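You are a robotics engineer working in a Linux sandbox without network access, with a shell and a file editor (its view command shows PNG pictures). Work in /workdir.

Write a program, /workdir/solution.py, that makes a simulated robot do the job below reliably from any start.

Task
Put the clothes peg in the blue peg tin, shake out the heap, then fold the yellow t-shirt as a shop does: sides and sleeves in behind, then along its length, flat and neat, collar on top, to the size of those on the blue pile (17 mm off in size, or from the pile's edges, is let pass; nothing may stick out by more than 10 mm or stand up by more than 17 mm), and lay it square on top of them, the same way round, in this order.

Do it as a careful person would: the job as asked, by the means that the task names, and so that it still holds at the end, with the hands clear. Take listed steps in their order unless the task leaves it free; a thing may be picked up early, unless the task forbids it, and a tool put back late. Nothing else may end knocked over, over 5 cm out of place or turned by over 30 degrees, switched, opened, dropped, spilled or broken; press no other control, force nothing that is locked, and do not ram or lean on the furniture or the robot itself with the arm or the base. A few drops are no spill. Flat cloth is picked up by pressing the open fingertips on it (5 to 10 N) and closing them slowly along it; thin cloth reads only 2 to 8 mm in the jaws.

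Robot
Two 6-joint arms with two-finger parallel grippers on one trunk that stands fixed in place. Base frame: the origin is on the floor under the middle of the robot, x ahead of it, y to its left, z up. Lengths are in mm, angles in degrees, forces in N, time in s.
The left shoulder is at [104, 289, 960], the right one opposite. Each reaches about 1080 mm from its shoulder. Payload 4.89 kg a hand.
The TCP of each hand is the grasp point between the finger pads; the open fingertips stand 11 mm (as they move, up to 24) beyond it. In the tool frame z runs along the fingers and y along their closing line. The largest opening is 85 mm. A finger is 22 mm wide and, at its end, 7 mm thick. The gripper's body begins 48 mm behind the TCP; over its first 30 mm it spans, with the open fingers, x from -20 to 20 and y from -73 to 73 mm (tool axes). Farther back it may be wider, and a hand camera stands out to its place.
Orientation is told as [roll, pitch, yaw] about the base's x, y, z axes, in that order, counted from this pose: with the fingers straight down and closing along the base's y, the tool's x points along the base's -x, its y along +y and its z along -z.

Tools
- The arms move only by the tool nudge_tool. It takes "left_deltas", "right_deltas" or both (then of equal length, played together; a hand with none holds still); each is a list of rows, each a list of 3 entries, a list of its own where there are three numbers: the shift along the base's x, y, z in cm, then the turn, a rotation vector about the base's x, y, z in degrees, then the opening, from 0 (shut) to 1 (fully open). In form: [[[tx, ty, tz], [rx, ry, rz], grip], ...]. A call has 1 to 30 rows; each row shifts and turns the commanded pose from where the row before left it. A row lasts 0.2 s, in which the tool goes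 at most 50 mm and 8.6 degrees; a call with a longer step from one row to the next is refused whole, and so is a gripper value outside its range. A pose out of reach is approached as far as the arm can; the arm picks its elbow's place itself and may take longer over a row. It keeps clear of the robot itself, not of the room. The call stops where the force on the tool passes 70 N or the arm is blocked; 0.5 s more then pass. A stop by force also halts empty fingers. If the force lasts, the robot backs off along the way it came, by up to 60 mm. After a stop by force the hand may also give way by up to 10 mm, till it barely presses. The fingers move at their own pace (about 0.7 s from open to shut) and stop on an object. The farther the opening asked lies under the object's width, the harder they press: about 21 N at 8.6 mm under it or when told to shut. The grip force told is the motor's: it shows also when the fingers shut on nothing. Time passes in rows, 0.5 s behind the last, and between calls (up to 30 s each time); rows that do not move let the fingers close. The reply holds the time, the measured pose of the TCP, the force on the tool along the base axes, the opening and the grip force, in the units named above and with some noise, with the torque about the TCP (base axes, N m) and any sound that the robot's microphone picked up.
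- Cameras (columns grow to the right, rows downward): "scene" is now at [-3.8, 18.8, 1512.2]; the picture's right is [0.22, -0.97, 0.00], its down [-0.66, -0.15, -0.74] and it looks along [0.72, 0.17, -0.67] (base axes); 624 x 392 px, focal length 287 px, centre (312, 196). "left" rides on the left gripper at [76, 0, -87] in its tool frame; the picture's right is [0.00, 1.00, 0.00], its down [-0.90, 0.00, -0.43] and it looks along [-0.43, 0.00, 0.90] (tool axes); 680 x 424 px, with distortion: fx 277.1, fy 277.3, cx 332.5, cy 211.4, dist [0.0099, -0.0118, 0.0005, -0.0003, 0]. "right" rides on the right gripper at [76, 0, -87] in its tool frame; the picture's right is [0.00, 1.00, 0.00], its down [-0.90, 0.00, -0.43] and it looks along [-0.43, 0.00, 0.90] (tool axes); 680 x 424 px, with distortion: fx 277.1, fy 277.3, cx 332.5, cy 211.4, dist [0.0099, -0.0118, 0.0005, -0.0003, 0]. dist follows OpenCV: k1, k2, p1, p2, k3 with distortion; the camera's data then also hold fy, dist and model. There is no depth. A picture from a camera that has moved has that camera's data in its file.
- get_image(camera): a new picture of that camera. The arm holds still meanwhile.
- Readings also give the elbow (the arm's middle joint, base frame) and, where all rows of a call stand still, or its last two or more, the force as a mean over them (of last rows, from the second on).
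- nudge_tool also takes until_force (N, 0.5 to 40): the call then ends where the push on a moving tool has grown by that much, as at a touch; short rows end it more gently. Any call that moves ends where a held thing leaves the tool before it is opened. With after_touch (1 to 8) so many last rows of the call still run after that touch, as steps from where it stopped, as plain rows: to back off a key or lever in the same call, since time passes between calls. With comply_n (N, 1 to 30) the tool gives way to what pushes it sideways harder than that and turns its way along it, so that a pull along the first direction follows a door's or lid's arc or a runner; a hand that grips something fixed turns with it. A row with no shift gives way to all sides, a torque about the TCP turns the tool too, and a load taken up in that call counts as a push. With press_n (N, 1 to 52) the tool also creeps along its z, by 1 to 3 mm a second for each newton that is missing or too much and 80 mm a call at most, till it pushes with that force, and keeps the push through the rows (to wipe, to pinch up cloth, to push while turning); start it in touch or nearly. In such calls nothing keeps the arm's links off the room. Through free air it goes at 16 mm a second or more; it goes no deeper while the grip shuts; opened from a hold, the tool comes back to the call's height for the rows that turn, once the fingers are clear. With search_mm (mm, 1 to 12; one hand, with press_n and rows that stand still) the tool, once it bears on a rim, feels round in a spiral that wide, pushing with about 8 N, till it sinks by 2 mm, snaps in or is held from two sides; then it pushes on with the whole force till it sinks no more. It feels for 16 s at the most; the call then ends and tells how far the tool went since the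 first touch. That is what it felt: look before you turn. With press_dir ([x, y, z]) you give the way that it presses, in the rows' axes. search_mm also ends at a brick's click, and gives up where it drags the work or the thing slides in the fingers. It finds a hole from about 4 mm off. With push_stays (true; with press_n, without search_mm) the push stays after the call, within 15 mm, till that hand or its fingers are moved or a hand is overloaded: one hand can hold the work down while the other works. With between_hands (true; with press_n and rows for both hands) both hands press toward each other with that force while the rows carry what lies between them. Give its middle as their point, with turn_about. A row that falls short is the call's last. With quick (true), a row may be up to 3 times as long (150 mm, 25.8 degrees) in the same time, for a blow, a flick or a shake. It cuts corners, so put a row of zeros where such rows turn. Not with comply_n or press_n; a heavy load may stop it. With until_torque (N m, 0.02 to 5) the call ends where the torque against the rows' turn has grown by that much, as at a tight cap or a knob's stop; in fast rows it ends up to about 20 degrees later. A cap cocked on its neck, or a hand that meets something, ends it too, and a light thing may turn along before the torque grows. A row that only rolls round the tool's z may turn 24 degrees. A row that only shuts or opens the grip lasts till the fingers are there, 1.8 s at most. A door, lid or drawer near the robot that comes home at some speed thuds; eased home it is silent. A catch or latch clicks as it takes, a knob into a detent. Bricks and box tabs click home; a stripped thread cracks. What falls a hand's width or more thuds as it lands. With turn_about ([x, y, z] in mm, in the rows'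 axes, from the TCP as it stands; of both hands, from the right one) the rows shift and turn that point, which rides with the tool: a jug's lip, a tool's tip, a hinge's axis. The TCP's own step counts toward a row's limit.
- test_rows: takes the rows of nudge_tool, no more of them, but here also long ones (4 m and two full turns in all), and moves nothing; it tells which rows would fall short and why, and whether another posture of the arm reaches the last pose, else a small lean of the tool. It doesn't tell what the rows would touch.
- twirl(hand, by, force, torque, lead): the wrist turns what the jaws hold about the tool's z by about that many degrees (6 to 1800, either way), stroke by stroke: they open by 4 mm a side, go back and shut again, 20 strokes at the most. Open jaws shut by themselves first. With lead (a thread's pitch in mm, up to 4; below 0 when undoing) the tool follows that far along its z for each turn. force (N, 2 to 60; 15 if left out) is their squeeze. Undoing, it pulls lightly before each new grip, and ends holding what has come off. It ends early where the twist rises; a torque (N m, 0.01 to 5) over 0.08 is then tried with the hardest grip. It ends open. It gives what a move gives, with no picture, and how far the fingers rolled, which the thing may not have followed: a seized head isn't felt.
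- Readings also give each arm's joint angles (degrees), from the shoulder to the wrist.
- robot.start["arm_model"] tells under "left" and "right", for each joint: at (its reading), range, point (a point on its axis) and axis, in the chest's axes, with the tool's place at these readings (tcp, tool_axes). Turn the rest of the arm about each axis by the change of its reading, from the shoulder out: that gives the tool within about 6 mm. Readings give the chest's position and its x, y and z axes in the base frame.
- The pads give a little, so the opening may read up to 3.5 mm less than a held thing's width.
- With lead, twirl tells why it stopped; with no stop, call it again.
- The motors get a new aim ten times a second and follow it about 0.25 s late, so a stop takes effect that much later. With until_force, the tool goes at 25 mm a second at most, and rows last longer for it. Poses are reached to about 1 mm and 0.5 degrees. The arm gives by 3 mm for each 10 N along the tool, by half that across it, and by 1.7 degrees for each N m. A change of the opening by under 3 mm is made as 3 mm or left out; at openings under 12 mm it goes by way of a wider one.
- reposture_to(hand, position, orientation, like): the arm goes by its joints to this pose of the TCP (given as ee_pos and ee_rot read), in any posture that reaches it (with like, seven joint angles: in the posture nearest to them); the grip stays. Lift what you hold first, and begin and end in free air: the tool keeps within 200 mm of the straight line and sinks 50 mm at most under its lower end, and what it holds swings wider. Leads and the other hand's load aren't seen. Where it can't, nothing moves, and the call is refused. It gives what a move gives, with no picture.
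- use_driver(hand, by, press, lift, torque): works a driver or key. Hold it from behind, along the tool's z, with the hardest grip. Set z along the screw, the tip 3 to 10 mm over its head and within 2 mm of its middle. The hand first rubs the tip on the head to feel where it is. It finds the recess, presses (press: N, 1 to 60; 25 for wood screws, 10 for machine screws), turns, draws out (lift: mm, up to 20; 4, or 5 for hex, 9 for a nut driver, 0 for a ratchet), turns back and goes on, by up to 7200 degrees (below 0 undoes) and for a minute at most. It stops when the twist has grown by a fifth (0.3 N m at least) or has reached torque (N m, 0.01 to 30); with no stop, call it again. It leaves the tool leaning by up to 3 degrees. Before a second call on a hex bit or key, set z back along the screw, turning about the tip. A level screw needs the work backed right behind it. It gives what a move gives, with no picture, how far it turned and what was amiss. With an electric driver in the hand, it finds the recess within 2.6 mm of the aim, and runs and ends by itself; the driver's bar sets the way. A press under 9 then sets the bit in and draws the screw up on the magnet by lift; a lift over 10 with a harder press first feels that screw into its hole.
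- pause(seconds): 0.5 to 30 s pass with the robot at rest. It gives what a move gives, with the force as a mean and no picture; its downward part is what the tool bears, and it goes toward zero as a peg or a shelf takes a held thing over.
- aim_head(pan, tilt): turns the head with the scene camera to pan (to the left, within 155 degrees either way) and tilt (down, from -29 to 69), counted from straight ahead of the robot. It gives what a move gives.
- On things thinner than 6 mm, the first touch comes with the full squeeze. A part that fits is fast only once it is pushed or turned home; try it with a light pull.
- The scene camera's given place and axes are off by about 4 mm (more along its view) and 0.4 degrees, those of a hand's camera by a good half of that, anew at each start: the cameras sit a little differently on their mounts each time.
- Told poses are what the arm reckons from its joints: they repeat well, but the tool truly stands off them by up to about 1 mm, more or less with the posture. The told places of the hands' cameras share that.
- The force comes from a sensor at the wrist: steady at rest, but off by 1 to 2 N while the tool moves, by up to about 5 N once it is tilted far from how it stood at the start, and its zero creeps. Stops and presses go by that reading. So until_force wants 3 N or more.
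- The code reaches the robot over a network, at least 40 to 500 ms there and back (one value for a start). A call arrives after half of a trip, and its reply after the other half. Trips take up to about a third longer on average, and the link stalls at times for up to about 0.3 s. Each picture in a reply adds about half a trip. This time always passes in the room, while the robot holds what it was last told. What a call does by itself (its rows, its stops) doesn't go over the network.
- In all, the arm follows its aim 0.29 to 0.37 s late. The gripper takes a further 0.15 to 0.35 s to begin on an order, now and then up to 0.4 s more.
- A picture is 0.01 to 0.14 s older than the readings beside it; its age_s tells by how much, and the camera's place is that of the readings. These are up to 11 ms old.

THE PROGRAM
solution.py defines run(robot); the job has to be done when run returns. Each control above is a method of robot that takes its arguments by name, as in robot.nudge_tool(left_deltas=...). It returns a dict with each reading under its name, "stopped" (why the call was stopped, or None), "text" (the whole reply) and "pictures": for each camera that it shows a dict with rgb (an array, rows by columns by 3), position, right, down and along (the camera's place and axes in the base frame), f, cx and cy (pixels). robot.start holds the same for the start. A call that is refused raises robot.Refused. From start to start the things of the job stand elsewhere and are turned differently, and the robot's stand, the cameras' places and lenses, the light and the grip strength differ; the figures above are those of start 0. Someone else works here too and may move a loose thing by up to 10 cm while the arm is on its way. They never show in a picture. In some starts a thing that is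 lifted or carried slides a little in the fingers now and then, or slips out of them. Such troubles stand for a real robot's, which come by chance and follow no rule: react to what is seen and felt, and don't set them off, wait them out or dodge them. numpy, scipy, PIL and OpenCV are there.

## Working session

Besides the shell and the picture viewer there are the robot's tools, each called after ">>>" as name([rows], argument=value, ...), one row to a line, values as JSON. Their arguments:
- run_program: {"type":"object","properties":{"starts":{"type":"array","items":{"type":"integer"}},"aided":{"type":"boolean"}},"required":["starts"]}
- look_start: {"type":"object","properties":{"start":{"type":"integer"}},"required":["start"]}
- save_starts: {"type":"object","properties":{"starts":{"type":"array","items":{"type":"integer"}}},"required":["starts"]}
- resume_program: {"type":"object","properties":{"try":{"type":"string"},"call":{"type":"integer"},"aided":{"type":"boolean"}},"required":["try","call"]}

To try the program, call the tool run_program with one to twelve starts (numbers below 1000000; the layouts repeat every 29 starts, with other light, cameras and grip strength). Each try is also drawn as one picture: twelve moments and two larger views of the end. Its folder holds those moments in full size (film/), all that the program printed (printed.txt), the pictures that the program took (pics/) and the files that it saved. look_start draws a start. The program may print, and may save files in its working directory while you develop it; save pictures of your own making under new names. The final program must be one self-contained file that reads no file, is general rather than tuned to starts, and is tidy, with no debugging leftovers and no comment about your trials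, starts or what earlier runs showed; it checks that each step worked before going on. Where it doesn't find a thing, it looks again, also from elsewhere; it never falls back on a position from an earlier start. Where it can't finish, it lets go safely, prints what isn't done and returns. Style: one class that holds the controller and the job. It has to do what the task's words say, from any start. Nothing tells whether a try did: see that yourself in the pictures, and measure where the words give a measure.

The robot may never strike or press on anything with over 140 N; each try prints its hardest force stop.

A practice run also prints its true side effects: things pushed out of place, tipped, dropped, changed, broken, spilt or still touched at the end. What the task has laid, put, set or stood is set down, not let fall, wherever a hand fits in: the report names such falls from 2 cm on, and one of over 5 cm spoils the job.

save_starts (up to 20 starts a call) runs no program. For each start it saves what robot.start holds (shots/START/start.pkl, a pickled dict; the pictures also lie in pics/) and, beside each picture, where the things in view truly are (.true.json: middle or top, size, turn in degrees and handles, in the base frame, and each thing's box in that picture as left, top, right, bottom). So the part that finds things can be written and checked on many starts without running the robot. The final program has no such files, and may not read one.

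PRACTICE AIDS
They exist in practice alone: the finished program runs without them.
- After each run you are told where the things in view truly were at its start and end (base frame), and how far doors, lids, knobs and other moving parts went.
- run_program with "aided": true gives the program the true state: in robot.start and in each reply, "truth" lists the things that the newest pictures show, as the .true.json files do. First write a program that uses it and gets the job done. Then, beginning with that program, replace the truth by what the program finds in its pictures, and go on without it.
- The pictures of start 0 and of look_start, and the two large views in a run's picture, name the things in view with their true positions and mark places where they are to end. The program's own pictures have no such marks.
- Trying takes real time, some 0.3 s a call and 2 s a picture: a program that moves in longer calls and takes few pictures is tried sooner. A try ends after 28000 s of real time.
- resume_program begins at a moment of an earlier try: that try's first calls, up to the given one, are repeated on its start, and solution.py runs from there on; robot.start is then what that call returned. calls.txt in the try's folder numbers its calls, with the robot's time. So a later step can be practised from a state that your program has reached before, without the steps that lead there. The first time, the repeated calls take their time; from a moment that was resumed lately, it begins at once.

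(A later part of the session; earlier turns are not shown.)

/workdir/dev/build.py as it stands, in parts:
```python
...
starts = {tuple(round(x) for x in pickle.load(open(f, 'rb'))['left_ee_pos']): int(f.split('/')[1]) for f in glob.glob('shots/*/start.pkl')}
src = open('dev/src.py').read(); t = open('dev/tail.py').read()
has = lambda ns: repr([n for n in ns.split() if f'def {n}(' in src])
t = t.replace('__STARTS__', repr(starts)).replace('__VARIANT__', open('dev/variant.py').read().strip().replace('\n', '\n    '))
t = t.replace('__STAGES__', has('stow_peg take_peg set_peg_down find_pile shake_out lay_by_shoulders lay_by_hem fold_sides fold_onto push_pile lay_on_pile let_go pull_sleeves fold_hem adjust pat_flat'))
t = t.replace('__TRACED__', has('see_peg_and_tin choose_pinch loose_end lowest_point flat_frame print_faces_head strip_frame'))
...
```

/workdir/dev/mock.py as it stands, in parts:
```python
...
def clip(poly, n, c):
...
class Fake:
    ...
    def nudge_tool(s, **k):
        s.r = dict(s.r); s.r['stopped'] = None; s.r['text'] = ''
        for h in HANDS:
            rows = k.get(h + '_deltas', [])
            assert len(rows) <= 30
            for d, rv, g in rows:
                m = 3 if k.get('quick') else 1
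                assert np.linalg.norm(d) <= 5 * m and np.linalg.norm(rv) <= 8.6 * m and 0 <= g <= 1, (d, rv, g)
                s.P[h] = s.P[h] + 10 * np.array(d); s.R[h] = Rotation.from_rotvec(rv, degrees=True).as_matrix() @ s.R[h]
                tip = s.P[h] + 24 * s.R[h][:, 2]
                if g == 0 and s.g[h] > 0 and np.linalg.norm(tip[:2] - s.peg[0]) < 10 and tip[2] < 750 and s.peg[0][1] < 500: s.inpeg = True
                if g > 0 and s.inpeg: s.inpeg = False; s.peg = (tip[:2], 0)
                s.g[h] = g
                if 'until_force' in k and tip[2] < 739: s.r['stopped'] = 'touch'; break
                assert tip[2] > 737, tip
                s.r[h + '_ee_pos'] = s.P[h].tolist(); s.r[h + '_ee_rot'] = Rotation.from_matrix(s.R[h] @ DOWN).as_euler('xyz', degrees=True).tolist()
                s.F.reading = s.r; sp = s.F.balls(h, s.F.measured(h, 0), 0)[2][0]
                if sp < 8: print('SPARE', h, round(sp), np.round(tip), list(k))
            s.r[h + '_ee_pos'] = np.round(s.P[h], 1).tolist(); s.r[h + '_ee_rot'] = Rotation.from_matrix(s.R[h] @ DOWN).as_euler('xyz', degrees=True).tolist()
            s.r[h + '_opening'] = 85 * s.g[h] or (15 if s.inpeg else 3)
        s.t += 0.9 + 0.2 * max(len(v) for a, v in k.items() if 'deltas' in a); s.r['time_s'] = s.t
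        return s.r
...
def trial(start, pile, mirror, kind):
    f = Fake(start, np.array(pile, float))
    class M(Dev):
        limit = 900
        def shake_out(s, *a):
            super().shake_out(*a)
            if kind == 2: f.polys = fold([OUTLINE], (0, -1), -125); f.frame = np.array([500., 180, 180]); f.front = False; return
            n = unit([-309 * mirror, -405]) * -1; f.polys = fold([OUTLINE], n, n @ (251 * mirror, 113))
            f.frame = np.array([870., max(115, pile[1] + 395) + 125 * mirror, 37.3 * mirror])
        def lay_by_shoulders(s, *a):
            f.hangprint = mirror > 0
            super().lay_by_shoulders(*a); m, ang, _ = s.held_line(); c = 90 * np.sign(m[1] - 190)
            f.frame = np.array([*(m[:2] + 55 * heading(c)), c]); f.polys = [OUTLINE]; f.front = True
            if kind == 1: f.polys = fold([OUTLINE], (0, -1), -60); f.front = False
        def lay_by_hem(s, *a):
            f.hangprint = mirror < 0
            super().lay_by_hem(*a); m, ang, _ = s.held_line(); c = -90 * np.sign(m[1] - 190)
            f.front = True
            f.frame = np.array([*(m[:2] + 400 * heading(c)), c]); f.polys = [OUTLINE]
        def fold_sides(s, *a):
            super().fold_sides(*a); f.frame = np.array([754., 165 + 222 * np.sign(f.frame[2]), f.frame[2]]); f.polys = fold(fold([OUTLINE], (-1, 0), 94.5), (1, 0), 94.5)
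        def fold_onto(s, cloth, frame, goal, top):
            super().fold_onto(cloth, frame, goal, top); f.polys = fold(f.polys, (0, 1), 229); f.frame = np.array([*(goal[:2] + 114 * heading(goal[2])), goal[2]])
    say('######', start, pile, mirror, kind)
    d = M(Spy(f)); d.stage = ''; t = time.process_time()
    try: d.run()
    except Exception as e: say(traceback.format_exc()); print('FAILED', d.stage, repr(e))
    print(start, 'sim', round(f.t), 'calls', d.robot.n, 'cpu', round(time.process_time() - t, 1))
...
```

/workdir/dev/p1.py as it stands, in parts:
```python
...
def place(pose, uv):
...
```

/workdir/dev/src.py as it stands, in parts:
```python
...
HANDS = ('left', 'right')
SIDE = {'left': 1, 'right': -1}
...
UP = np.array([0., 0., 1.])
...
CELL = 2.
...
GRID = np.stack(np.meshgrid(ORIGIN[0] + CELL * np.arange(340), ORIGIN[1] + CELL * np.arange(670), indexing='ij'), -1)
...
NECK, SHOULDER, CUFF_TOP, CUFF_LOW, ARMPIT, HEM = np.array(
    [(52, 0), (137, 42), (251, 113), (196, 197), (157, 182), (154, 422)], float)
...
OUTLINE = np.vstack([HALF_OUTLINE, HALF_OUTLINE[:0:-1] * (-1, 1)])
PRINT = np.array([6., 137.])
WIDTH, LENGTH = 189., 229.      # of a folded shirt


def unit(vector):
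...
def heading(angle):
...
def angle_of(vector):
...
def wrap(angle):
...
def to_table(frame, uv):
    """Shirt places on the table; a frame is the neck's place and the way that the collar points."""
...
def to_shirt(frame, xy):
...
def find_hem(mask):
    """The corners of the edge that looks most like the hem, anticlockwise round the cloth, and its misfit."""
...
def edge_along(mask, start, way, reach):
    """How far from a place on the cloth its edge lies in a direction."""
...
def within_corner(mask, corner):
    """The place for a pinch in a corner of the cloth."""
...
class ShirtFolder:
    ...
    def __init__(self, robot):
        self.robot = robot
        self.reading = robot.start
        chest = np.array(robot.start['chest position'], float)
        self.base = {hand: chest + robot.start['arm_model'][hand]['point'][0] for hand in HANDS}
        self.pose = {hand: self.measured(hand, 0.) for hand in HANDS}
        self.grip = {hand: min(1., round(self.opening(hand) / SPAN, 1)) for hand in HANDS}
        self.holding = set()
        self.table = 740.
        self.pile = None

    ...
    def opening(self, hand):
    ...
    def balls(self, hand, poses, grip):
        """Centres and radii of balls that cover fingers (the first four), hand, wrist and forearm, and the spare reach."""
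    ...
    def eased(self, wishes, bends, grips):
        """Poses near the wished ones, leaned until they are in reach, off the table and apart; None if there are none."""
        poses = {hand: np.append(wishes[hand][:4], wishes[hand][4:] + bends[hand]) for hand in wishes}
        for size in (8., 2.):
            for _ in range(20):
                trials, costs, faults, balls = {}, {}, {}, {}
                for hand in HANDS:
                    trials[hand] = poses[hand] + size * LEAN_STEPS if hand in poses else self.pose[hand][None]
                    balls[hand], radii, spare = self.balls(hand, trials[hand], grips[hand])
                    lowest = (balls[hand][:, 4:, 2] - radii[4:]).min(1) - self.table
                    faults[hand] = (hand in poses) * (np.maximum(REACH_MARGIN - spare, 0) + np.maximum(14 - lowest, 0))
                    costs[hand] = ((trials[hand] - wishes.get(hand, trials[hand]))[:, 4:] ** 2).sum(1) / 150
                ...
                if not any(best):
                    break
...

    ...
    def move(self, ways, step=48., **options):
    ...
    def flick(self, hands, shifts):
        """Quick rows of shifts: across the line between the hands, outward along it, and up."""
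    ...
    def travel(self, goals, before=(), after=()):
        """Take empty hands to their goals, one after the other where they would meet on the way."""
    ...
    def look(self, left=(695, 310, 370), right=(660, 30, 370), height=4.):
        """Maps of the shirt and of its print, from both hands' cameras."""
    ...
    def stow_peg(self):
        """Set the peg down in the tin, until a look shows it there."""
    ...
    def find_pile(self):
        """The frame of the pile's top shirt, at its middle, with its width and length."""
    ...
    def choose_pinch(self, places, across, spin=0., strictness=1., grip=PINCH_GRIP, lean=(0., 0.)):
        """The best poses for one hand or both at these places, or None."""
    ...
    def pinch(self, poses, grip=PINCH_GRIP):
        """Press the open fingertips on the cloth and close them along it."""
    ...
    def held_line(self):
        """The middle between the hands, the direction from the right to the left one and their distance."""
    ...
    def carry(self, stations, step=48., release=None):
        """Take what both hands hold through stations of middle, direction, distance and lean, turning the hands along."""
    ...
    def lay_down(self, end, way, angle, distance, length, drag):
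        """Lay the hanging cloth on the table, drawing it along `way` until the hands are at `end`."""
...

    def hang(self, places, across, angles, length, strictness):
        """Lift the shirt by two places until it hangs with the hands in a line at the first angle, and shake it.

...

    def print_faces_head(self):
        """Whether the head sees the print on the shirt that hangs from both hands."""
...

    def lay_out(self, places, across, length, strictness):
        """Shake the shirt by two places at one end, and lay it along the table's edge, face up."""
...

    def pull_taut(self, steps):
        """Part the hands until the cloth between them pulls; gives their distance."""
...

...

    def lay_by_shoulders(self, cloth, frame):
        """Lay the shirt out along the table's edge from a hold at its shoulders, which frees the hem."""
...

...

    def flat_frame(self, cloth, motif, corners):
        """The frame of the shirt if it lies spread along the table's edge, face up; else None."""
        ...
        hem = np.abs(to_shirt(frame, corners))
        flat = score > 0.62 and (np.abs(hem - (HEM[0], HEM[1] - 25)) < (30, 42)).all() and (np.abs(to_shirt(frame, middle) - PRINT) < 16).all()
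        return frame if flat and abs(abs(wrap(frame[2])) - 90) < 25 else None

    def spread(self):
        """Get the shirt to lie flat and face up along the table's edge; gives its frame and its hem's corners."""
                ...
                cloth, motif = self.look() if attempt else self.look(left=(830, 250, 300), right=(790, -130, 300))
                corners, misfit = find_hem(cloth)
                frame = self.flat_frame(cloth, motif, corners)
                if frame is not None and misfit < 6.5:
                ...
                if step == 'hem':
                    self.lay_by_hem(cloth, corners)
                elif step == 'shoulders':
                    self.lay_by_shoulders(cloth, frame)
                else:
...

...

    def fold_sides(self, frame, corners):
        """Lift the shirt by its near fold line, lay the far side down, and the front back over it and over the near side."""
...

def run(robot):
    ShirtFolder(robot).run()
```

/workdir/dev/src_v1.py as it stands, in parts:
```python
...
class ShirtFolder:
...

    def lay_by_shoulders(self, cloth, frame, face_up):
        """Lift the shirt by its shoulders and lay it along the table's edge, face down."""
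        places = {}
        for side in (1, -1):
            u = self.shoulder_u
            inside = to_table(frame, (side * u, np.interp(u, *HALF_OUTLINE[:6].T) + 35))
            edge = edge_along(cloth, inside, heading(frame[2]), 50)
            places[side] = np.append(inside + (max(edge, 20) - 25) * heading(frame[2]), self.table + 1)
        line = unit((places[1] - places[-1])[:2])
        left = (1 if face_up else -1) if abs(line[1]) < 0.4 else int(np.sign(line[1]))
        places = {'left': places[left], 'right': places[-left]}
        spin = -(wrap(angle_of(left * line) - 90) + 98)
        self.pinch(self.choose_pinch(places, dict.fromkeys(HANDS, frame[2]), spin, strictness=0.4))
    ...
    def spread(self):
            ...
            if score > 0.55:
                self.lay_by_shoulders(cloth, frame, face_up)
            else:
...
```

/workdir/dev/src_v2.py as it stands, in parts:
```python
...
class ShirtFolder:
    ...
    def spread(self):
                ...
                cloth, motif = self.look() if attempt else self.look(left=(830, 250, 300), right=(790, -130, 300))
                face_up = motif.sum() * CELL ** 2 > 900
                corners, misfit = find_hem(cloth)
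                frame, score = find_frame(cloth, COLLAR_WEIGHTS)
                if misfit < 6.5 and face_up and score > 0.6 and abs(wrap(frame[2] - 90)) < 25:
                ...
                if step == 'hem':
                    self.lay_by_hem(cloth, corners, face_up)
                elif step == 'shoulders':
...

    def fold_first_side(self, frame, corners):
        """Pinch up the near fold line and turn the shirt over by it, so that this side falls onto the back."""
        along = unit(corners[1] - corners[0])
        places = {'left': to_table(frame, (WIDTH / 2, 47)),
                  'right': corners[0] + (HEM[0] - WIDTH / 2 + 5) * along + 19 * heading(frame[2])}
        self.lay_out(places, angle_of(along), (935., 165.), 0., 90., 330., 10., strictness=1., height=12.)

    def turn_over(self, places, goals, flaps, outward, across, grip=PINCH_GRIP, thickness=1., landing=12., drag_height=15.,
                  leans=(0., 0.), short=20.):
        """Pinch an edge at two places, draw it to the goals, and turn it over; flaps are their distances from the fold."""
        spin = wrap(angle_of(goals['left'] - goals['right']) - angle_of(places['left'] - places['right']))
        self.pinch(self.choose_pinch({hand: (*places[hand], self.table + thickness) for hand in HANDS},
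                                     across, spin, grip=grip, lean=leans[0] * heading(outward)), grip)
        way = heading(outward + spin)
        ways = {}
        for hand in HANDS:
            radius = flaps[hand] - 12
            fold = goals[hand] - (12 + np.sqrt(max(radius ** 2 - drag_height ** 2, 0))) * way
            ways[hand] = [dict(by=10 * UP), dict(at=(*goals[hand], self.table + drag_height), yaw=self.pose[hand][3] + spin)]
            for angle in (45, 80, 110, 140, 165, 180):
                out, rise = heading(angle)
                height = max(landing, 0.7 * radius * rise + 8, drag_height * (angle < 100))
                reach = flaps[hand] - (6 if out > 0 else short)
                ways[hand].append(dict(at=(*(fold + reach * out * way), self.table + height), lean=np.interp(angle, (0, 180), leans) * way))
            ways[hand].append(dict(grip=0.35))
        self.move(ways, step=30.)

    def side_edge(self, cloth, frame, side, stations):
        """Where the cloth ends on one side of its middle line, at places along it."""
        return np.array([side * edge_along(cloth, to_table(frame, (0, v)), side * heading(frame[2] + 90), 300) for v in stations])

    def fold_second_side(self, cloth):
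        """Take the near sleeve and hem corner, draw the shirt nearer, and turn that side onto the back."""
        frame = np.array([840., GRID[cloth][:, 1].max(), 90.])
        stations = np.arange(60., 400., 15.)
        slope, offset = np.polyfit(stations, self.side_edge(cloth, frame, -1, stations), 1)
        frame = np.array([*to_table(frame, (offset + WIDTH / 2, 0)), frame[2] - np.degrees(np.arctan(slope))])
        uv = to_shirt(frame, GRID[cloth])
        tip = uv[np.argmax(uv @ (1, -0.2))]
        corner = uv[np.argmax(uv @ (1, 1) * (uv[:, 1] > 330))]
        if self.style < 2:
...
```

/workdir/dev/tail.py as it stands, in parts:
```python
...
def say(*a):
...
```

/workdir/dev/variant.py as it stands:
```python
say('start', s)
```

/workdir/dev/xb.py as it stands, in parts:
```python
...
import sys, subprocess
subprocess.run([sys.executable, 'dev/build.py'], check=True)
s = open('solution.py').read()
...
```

View /workdir/dev/v.png

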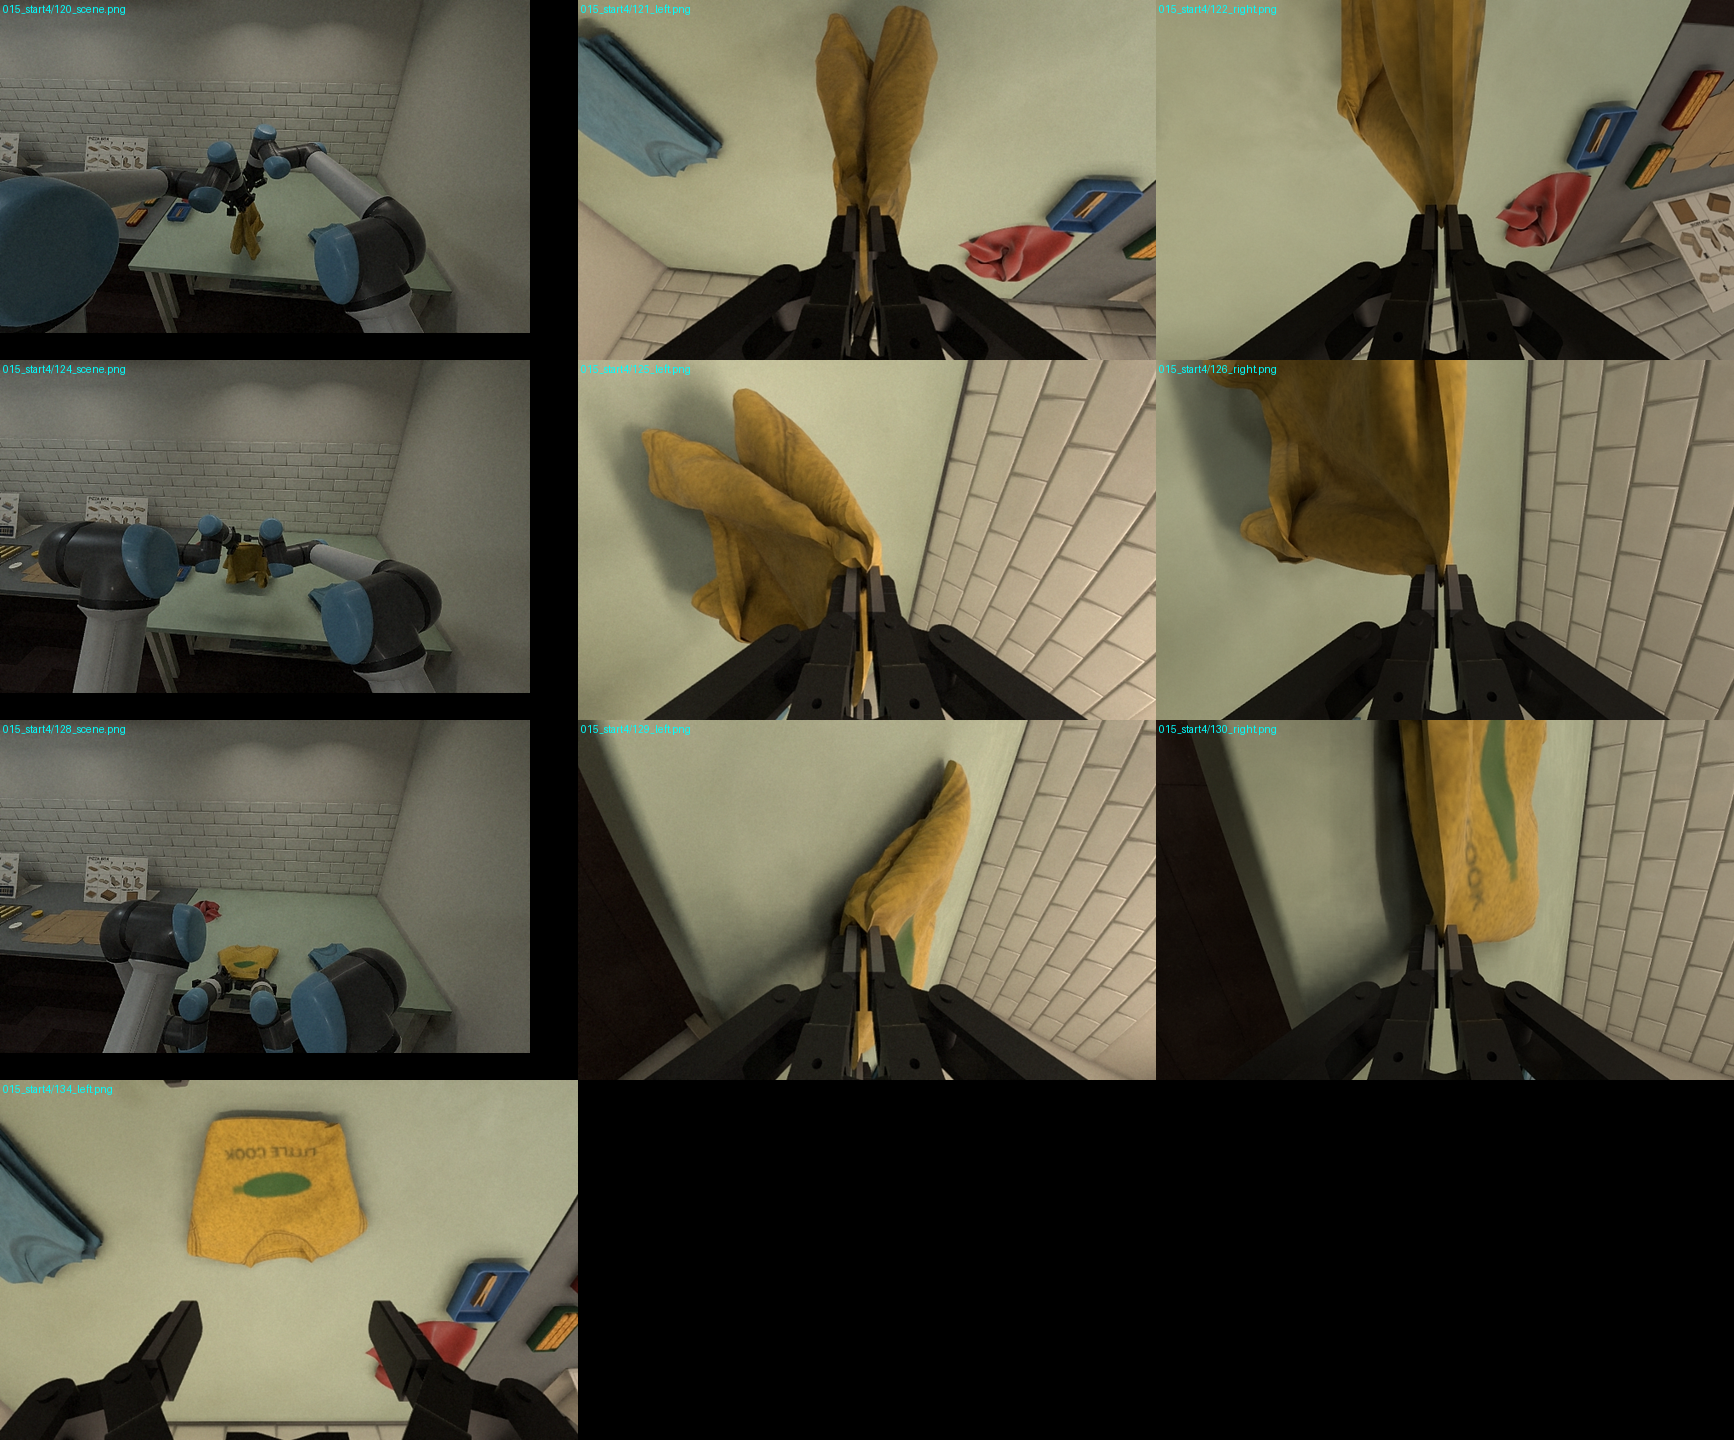

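```bash
cd /workdir && cp dev/src.py dev/src_v3.py
python - <<'EOF'
s=open('dev/src.py').read()
a=s.index("    def hang(self"); b=s.index("    def print_faces_head")
s=s[:a]+'''    def grasp_for(self, places, across, angle, strictness):
        """Pinches at two places from which the hands can turn on until their line is at an angle; None if there are none."""
        start = 90 + wrap(angle_of(places['left'] - places['right']) - 90)
        return self.choose_pinch({hand: (*places[hand], self.table + 1) for hand in HANDS}, across, angle - start, strictness)

    def hang(self, poses, length):
        """Lift the shirt by two pinches until it hangs, and shake it; gives the hands' distance."""
        self.pinch(poses)
        middle, start, distance = self.held_line()
        self.carry([(middle + 60 * UP, start, distance - 10, 15.),
                    ((790, 140, self.table + length + 45), np.clip(start, 55, 110), distance - 22, 40.)])
        distance = self.pull_taut(4) - 6
        self.flick(HANDS, [(0, -3, 0), (0, -30, 90), (0, 0, 0), (0, 30, -120), (0, 0, 30), (0, 0, 0), (0, 0, 0)])
        return distance

'''+s[b:]
a=s.index("    def lay_out(self"); b=s.index("    def pull_taut")
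s=s[:a]+'''    def lay_out(self, places, across, length, strictness, swap):
        """Shake the shirt by two places at one end, and lay it along the table's edge, face up.

        The left hand takes the left or farther place. Swapping the hands turns the shirt end for end.
        """
        places = sorted(places, key=lambda place: -place @ (0.6, 1))
        poses = swap and self.grasp_for(dict(zip(HANDS, places[::-1])), across, 0., strictness)
        distance = self.hang(poses or self.grasp_for(dict(zip(HANDS, places)), across, 0., strictness), length)
        side = -1 if self.print_faces_head() else 1
        self.lay_down(np.array([795., 180 + side * (length - 195)]), 90. * side, 0., distance, length, 20.)

'''+s[b:]
a=s.index("    def lay_by_shoulders"); b=s.index("    def flat_frame")
s=s[:a]+'''    def lay_by_shoulders(self, cloth, frame, face_up):
        """Lay the shirt out from a hold at its shoulders, which frees the hem."""
        insides = to_table(frame, [(125, 72), (-125, 72)])
        places = [inside + (max(edge_along(cloth, inside, heading(frame[2]), 50), 20) - 22) * heading(frame[2]) for inside in insides]
        self.lay_out(places, frame[2], 360., 0.3, not face_up and abs(wrap(frame[2] + 90)) < 30)

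    def lay_by_hem(self, cloth, corners, face_up):
        """Lay the shirt out from a hold at its hem, which frees the collar."""
        along = angle_of(corners[1] - corners[0])
        self.lay_out([within_corner(cloth, corner) for corner in corners], along + 90, 390., 0.15, face_up and abs(along) < 30)

'''+s[b:]
s=s.replace("(np.abs(hem - (HEM[0], HEM[1] - 25)) < (30, 42)).all()","(np.abs(hem - HEM) < (30, 24)).all()")
s=s.replace("abs(abs(wrap(frame[2])) - 90) < 25","abs(wrap(frame[2] + 90)) < 25")
s=s.replace("self.lay_by_hem(cloth, corners)","self.lay_by_hem(cloth, corners, face_up)").replace("self.lay_by_shoulders(cloth, frame)","self.lay_by_shoulders(cloth, frame, face_up)")
s=s.replace("                corners, misfit = find_hem(cloth)\n","                face_up = motif.sum() * CELL ** 2 > 900\n                corners, misfit = find_hem(cloth)\n")
a=s.index("    def fold_sides(self"); b=s.index("def run(robot):")
s=s[:a]+'''    def fold_first_side(self, frame, corners):
        """Lift the shirt by its near fold line and lay it face down, collar to the robot, so that this side falls on its back."""
        far, near = corners
        along = unit(far - near)
        places = {'left': near + (HEM[0] - WIDTH / 2) * along + 15 * heading(frame[2]), 'right': to_table(frame, (-WIDTH / 2, 40))}
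        distance = self.hang(self.grasp_for(places, angle_of(along), 0., 1.), 335.)
        end = np.array([self.edge + 40 - OVERHANG + distance / 2, -5.])
        profile = ((345, 355), (345, 335), (300, 300), (150, 160), (20, 34), (0, 14))
        self.carry([((*(end + (0, back)), self.table + up), 0., distance, 0.) for back, up in profile], 32.)
        self.snap()
        self.move({hand: [dict(grip=0.25), dict(by=(0, -10, 20)), dict(by=(0, -10, 30))] for hand in HANDS})

    def snap(self):
        pass

    def side_edge(self, cloth, frame, side, stations):
        """Where the cloth ends on one side of its middle line, at places along it."""
        return np.array([side * edge_along(cloth, to_table(frame, (0, v)), side * heading(frame[2] + 90), 300) for v in stations])

    def end_edge(self, cloth, frame, end, stations):
        """Where the cloth ends toward the collar (-1) or away from it (1), at places across it."""
        return np.array([150 + end * edge_along(cloth, to_table(frame, (u, 150)), -end * heading(frame[2]), 330) for u in stations])

    def strip_frame(self, cloth, sides):
        """The frame of the face-down shirt from its hem and from those of its sides that are folded."""
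        frame = np.array([self.edge - OVERHANG, GRID[cloth][:, 1].min() + 100, 180.])
        stations = np.arange(90., 381., 15.)
        middles = np.mean([self.side_edge(cloth, frame, side, stations) - side * WIDTH / 2 for side in sides], 0)
        slope, offset = np.polyfit(stations, middles, 1)
        frame = np.array([*to_table(frame, (offset, 0)), frame[2] - np.degrees(np.arctan(slope))])
        return np.array([*to_table(frame, (0, np.median(self.end_edge(cloth, frame, 1, range(-70, 71, 20))) - HEM[1])), frame[2]])

    def fold_second_side(self, cloth):
        """Take the cuff and the hem's corner of the side that still lies open, and turn it onto the back."""
        frame = self.strip_frame(cloth, [1])
        uv = to_shirt(frame, GRID[cloth]) * (-1, 1)
        tip = uv[np.argmax(uv @ (1, -0.1))]
        corner = uv[np.argmax(uv @ (1, 1) * (uv[:, 1] > 330))]
        held = {'left': corner + (-14, -15), 'right': tip + (-26, 20)}
        self.pinch(self.choose_pinch({hand: (*to_table(frame, held[hand] * (-1, 1)), self.table + 1) for hand in HANDS}, frame[2] + 90, strictness=0.5))
        ways = {hand: [] for hand in HANDS}
        for hand, (u, v) in held.items():
            radius = u - WIDTH / 2
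            for angle in (25, 55, 90, 125, 155, 180):
                out, rise = heading(angle)
                reach = radius - (8 if out > 0 else 27)
                height = max(0.8 * (radius - 17) * rise, 16.)
                ways[hand].append(dict(at=(*to_table(frame, (-WIDTH / 2 - reach * out, v)), self.table + height)))
        self.move(ways, step=24.)
        self.snap()
        self.move({hand: [dict(grip=0.25), dict(by=(0, -10, 20)), dict(by=(0, -10, 30))] for hand in HANDS})

    def fold_length(self, cloth):
        """Grip the shoulders where they overhang the table, draw the strip nearer, and turn the collar over onto the hem."""
        frame = self.strip_frame(cloth, [1, -1])
        ahead, angle = -heading(frame[2]), wrap(frame[2] - 90)
        depth = (self.edge - 5 - frame[0]) / ahead[0]
        sides = [self.side_edge(cloth, frame, side, [depth + 20, depth + 35]).mean() for side in (1, -1)]
        middle, distance = to_table(frame, (np.mean(sides), depth)), sides[0] - sides[1] - 36
        goals = {hand: dict(at=(*(middle + SIDE[hand] * distance / 2 * heading(angle) - 70 * ahead), self.table - 12),
                            yaw=angle - 90 - 90 * SIDE[hand], lean=-88 * ahead, grip=0.9) for hand in HANDS}
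        self.travel({hand: {**goal, 'by': 130 * UP} for hand, goal in goals.items()}, after=[dict(by=-130 * UP)])
        self.snap()
        self.move({hand: [dict(by=(*(70 * ahead), 0))] for hand in HANDS}, step=20.)
        self.snap()
        self.move({hand: [dict(by=8 * UP, grip=0.3), dict(by=6 * UP), dict(grip=0.)] for hand in HANDS})
        self.snap()
        if any(self.opening(hand) < 0.8 for hand in HANDS):
            raise RuntimeError('a grip caught no cloth')
        self.holding |= set(HANDS)
        radius = LENGTH - depth
        fold = middle + 35 * ahead
        path = [(-radius, 12, 88), (-radius + 25, 0.4 * radius, 75), (-0.55 * radius, 0.7 * radius, 55), (0, 0.85 * radius, 30),
                (0.5 * radius, 0.62 * radius, 10), (radius - 40, 60, -5), (radius - 12, 26, -10)]
        self.carry([((*(fold + out * ahead), self.table + up), angle, distance, -lean * ahead) for out, up, lean in path[:4]], 26.)
        self.snap()
        self.carry([((*(fold + out * ahead), self.table + up), angle, distance, -lean * ahead) for out, up, lean in path[4:]], 26.)
        self.snap()
        self.move({hand: [dict(grip=0.3), dict(by=(*(20 * ahead), 10)), dict(by=(*(45 * ahead), 8)), dict(by=30 * UP)] for hand in HANDS}, step=16.)

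    def packet_frame(self, cloth):
        """The frame of the folded shirt, level with its collar, with its widths along it and its length."""
        middle = GRID[cloth].mean(0)
        frame = np.array([middle[0] + 110, middle[1], 0.])
        stations = np.arange(50., 191., 14.)
        edges = np.array([self.side_edge(cloth, frame, side, stations) for side in (1, -1)])
        slope, offset = np.polyfit(stations, edges.mean(0), 1)
        frame = np.array([*to_table(frame, (offset, 0)), frame[2] - np.degrees(np.arctan(slope))])
        top, bottom = np.percentile(to_shirt(frame, GRID[cloth])[:, 1], [0.05, 99.8])
        return np.array([*to_table(frame, (0, top)), frame[2]]), edges[0] - edges[1], bottom - top

    # ------------------------------------------------------------------ onto the pile

    def lay_on_pile(self, cloth):
        """Pinch all layers at both sides below the shoulders, and lay the packet on the pile."""
        frame, _, length = self.packet_frame(cloth)
        pile, top, v = self.pile[0], self.table + 42, 66.
        places = {hand: to_table(frame, (self.side_edge(cloth, frame, SIDE[hand], [v])[0] - 12 * SIDE[hand], v)) for hand in HANDS}
        self.pinch(self.choose_pinch({hand: (*places[hand], self.table + 3) for hand in HANDS}, frame[2] + 90, wrap(pile[2] - frame[2]), grip=0.5), 0.5)
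        self.snap()
        middle, start, distance = self.held_line()
        ahead, angle, hanging = heading(pile[2]), pile[2] + 90, length - v
        back = -heading(frame[2])
        self.carry([(middle + (*(out * back), up), start, distance, 10 * back) for out, up in ((8, 30), (0.7 * hanging, hanging), (hanging, hanging + 70))], 24.)
        self.snap()
        end = pile[:2] + (length / 2 - v) * ahead
        profile = ((hanging + 6, hanging + 25, 30), (hanging + 6, hanging + 2, 30), (0.5 * hanging, 0.55 * hanging, 35), (12, 52, 40), (-2, 30, 40), (0, 16, 40))
        self.carry([((*(end - out * ahead), top + up), angle, distance, -lean * ahead) for out, up, lean in profile[:2]], 30.)
        self.snap()
        self.carry([((*(end - out * ahead), top + up), angle, distance, -lean * ahead) for out, up, lean in profile[2:]], 20.)
        self.snap()
        self.move({hand: [dict(grip=0.4), dict(by=(*(12 * SIDE[hand] * heading(angle)), 15)), dict(by=40 * UP)] for hand in HANDS})

    def look_at_strip(self):
        return self.look(left=(780, 220, 330), right=(680, 0, 330), height=6.)[0]

    def run(self):
        self.stow_peg()
        self.find_pile()
        self.fold_first_side(*self.spread())
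        self.fold_second_side(self.look_at_strip())
        self.fold_length(self.look_at_strip())
        self.lay_on_pile(self.look(left=(720, 190, 250), right=(700, -50, 250), height=14.)[0])
        self.look(left=(700, 100, 370), right=(self.pile[0][0] - 10, self.pile[0][1], 300), height=54.)


'''+s[b:]
s=s.replace("        self.table = 740.\n","        self.table, self.edge = 740., 598.\n")
s=s.replace("WIDTH, LENGTH = 189., 229.      # of a folded shirt\n","WIDTH, LENGTH = 189., 229.      # of a folded shirt\nOVERHANG = 54.                  # of the collar beyond the table's edge, where it is gripped\n")
s=s.replace("""lowest = (balls[hand][:, 4:, 2] - radii[4:]).min(1) - self.table""","""lowest = (balls[hand][:, 4:, 2] - radii[4:] + 200 * (balls[hand][:, 4:, 0] + radii[4:] < self.edge)).min(1) - self.table""")
open('dev/src.py','w').write(s)
b=open('dev/build.py').read()
b=b.replace("fold_sides fold_onto","fold_first_side fold_second_side fold_length").replace("flat_frame","flat_frame packet_frame")
open('dev/build.py','w').write(b)
m=open('dev/mock.py').read()
a=m.index("        def fold_sides(s"); b=m.index("    say('######'")
m=m[:a]+'''        def fold_first_side(s, *a):
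            super().fold_first_side(*a); f.front = False; f.frame = np.array([544., 82, 180]); f.polys = fold([OUTLINE], (1, 0), 94.5)
        def fold_second_side(s, *a):
            super().fold_second_side(*a); f.polys = fold(f.polys, (-1, 0), 94.5)
        def fold_length(s, *a):
            super().fold_length(*a); f.polys = fold(f.polys, (0, 1), 229); f.frame = np.array([855., 82, 0]); f.front = True
        def hang(s, *a):
            s.swapped = a[0] is not None and a[0]['left'][0] < a[0]['right'][0] - 200
            if s.swapped: f.hangprint = not f.hangprint
            return super().hang(*a)
'''+m[b:]
m=m.replace("assert tip[2] > 737, tip","assert tip[2] > 737 or tip[0] < 597, tip").replace("np.sign(m[1] - 190)","np.sign(m[1] - 180)")
open('dev/mock.py','w').write(m)
EOF
python dev/build.py && python dev/mock.py 2>&1 | grep -v Warn; grep -E "^==|ERROR|GAP|choose_pinch|####|Error|_frame" /tmp/m/log.txt | grep -v peg | cut -c1-170 | head -70
```

```text
  cv2.fillPoly(im, [np.round(np.c_[project(p, P)] * 16).astype(np.int32)], c, shift=4)
FAILED lay_on_pile ValueError('a place is out of reach')
0 sim 184 calls 100 cpu 2.7
FAILED lay_by_shoulders RuntimeError('the shirt did not come to lie flat')
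1 sim 625 calls 307 cpu 11.8
2 sim 254 calls 134 cpu 3.9
3 sim 221 calls 120 cpu 3.4
###### 0 (826, -380, -22) 1 0
== find_pile [] {}
    flat_frame -> None
    find_frame -> [[731.0, 55.2, 177.1], 0.4]
== shake_out ['#'] {}
    choose_pinch -> {'left': [810.6, 171.3, 742.0, -40.1, 0.0, -0.0]}
    flat_frame -> None
    find_frame -> [[872.9, 242.0, 37.5], 0.97]
== lay_by_shoulders ['#', [872.9, 242.0, 37.5], np.False_] {}
    choose_pinch -> {'left': [750.8, 305.7, 741.0, 127.5, -0.0, 0.0], 'right': [911.2, 107.2, 746.3, 172.5, -35.7, 4.7]}
    flat_frame -> [797.3, -39.2, -90.0]
== fold_first_side [[797.3, -39.2, -90.0], [[951.7, 383.2], [642.7, 383.6]]] {}
    choose_pinch -> {'left': [702.2, 368.5, 741.0, 89.9, 0.0, 0.0], 'right': [702.8, 0.8, 741.0, 89.9, 0.0, 0.0]}
== fold_second_side ['#'] {}
    strip_frame -> [547.5, 83.0, 180.0]
    choose_pinch -> {'left': [959.0, 224.0, 741.6, -0.0, -4.0, 0.0], 'right': [685.3, 306.0, 746.3, -0.0, -36.0, 0.0]}
== fold_length ['#'] {}
    strip_frame -> [547.2, 83.5, 180.1]
== lay_on_pile ['#'] {}
    packet_frame -> [[846.5, 83.1, -0.1], [180.5, 180.5, 181.0, 179.0, 180.5, 180.5, 180.5, 180.5, 180.5, 180.5, 179.0], 218.51]
    choose_pinch -> {'left': [780.5, 161.6, 743.0, -0.1, 0.0, -0.0], 'right': [780.4, 4.6, 743.0, -0.1, 0.0, -0.0]}
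    GAP 10
   ERROR lay_on_pile a place is out of reach
    raise RuntimeError('a place is out of reach')
RuntimeError: a place is out of reach
    if name != 'shake_out' and ('cut short' in str(e) or 'place is out' in str(e)) and 'held thing' not in str(e): raise ValueError(str(e))
ValueError: a place is out of reach
###### 1 (737, -239, 2) -1 1
== find_pile [] {}
    flat_frame -> None
    find_frame -> [[731.0, 55.2, 177.1], 0.4]
== shake_out ['#'] {}
    choose_pinch -> {'left': [810.6, 171.3, 742.0, -40.1, 0.0, -0.0]}
    flat_frame -> None
    find_frame -> [[872.9, 32.1, -37.4], 0.98]
== lay_by_shoulders ['#', [872.9, 32.1, -37.4], np.False_] {}
    choose_pinch -> {'left': [903.1, 166.3, 741.0, 52.6, 0.0, 0.0], 'right': [750.5, -31.8, 741.0, 52.6, 0.0, 0.0]}
    flat_frame -> None
    find_frame -> [[687.4, 356.0, 97.2], 0.5]
== lay_by_hem ['#', [[642.1, -18.8], [951.7, -19.8]], np.False_] {}
    choose_pinch -> {'left': [938.3, -7.0, 744.1, -45.2, -14.1, 14.2], 'right': [661.5, -0.0, 741.0, -0.2, 0.0, -0.0]}
    flat_frame -> None
    find_frame -> [[796.9, 388.2, 90.3], 0.98]
== lay_by_shoulders ['#', [796.9, 388.2, 90.3], np.True_] {}
    choose_pinch -> {'left': [922.2, 331.4, 741.0, 0.3, 0.0, 0.0], 'right': [680.2, 329.1, 745.2, 0.3, -28.0, -0.1]}
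    flat_frame -> None
    find_frame -> [[687.4, 356.0, 97.3], 0.5]
== lay_by_hem ['#', [[642.5, -19.4], [952.0, -19.3]], np.False_] {}
    choose_pinch -> {'left': [938.2, -6.9, 744.1, -45.0, -14.1, 14.1], 'right': [661.7, -0.4, 741.0, 0.0, 0.0, 0.0]}
    flat_frame -> None
    find_frame -> [[797.3, 388.1, 90.2], 0.98]
== lay_by_shoulders ['#', [797.3, 388.1, 90.2], np.True_] {}
    choose_pinch -> {'left': [922.4, 331.0, 741.0, 0.2, 0.0, 0.0], 'right': [680.4, 329.3, 745.2, 0.2, -28.0, -0.1]}
    flat_frame -> None
    find_frame -> [[687.3, 356.1, 97.3], 0.5]
== lay_by_hem ['#', [[642.5, -19.4], [951.3, -20.0]], np.False_] {}
    choose_pinch -> {'left': [938.1, -7.0, 744.1, -45.1, -14.1, 14.2], 'right': [661.7, -0.3, 741.0, -0.1, 0.0, -0.0]}
    flat_frame -> None
    find_frame -> [[796.9, 388.2, 90.3], 0.98]
== lay_by_shoulders ['#', [796.9, 388.2, 90.3], np.True_] {}
    choose_pinch -> {'left': [922.2, 331.4, 741.0, 0.3, 0.0, 0.0], 'right': [680.2, 329.1, 745.2, 0.3, -28.0, -0.1]}
    flat_frame -> None
    find_frame -> [[687.3, 356.1, 97.3], 0.5]
== lay_by_hem ['#', [[643.1, -19.9], [952.3, -18.5]], np.False_] {}
    choose_pinch -> {'left': [938.3, -6.3, 744.1, -44.7, -14.2, 14.1], 'right': [661.9, -0.4, 741.0, 0.3, 0.0, 0.0]}
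    flat_frame -> None
    find_frame -> [[797.2, 388.2, 90.2], 0.98]
== lay_by_shoulders ['#', [797.2, 388.2, 90.2], np.True_] {}
    choose_pinch -> {'left': [922.4, 331.2, 741.0, 0.2, 0.0, 0.0], 'right': [680.4, 331.8, 744.7, 15.2, -23.2, -6.3]}
    flat_frame -> None
```

```bash
cd /workdir; ls; ls dev; wc -l dev/src.py dev/tail.py dev/mock.py
```

```text
__pycache__
dev
pics
runs
shots
solution.py
start0
base.py
build.py
col.py
crop.py
e1.py
e2.py
e3.py
e4.py
e5.py
last_e5.py
list.py
looks.py
mock.py
p1.py
sc0.png
sc1.png
sc2.png
sc3.png
seq.py
sheet.py
src.py
src_v1.py
src_v2.py
src_v3.py
t1.py
t2.py
t3.py
t4.py
t5.py
t6.py
t7.py
t8.py
t9.py
tail.py
util.py
v.png
variant.py
x1.py
x2.py
xb.py
  930 dev/src.py
   77 dev/tail.py
  113 dev/mock.py
 1120 total
```

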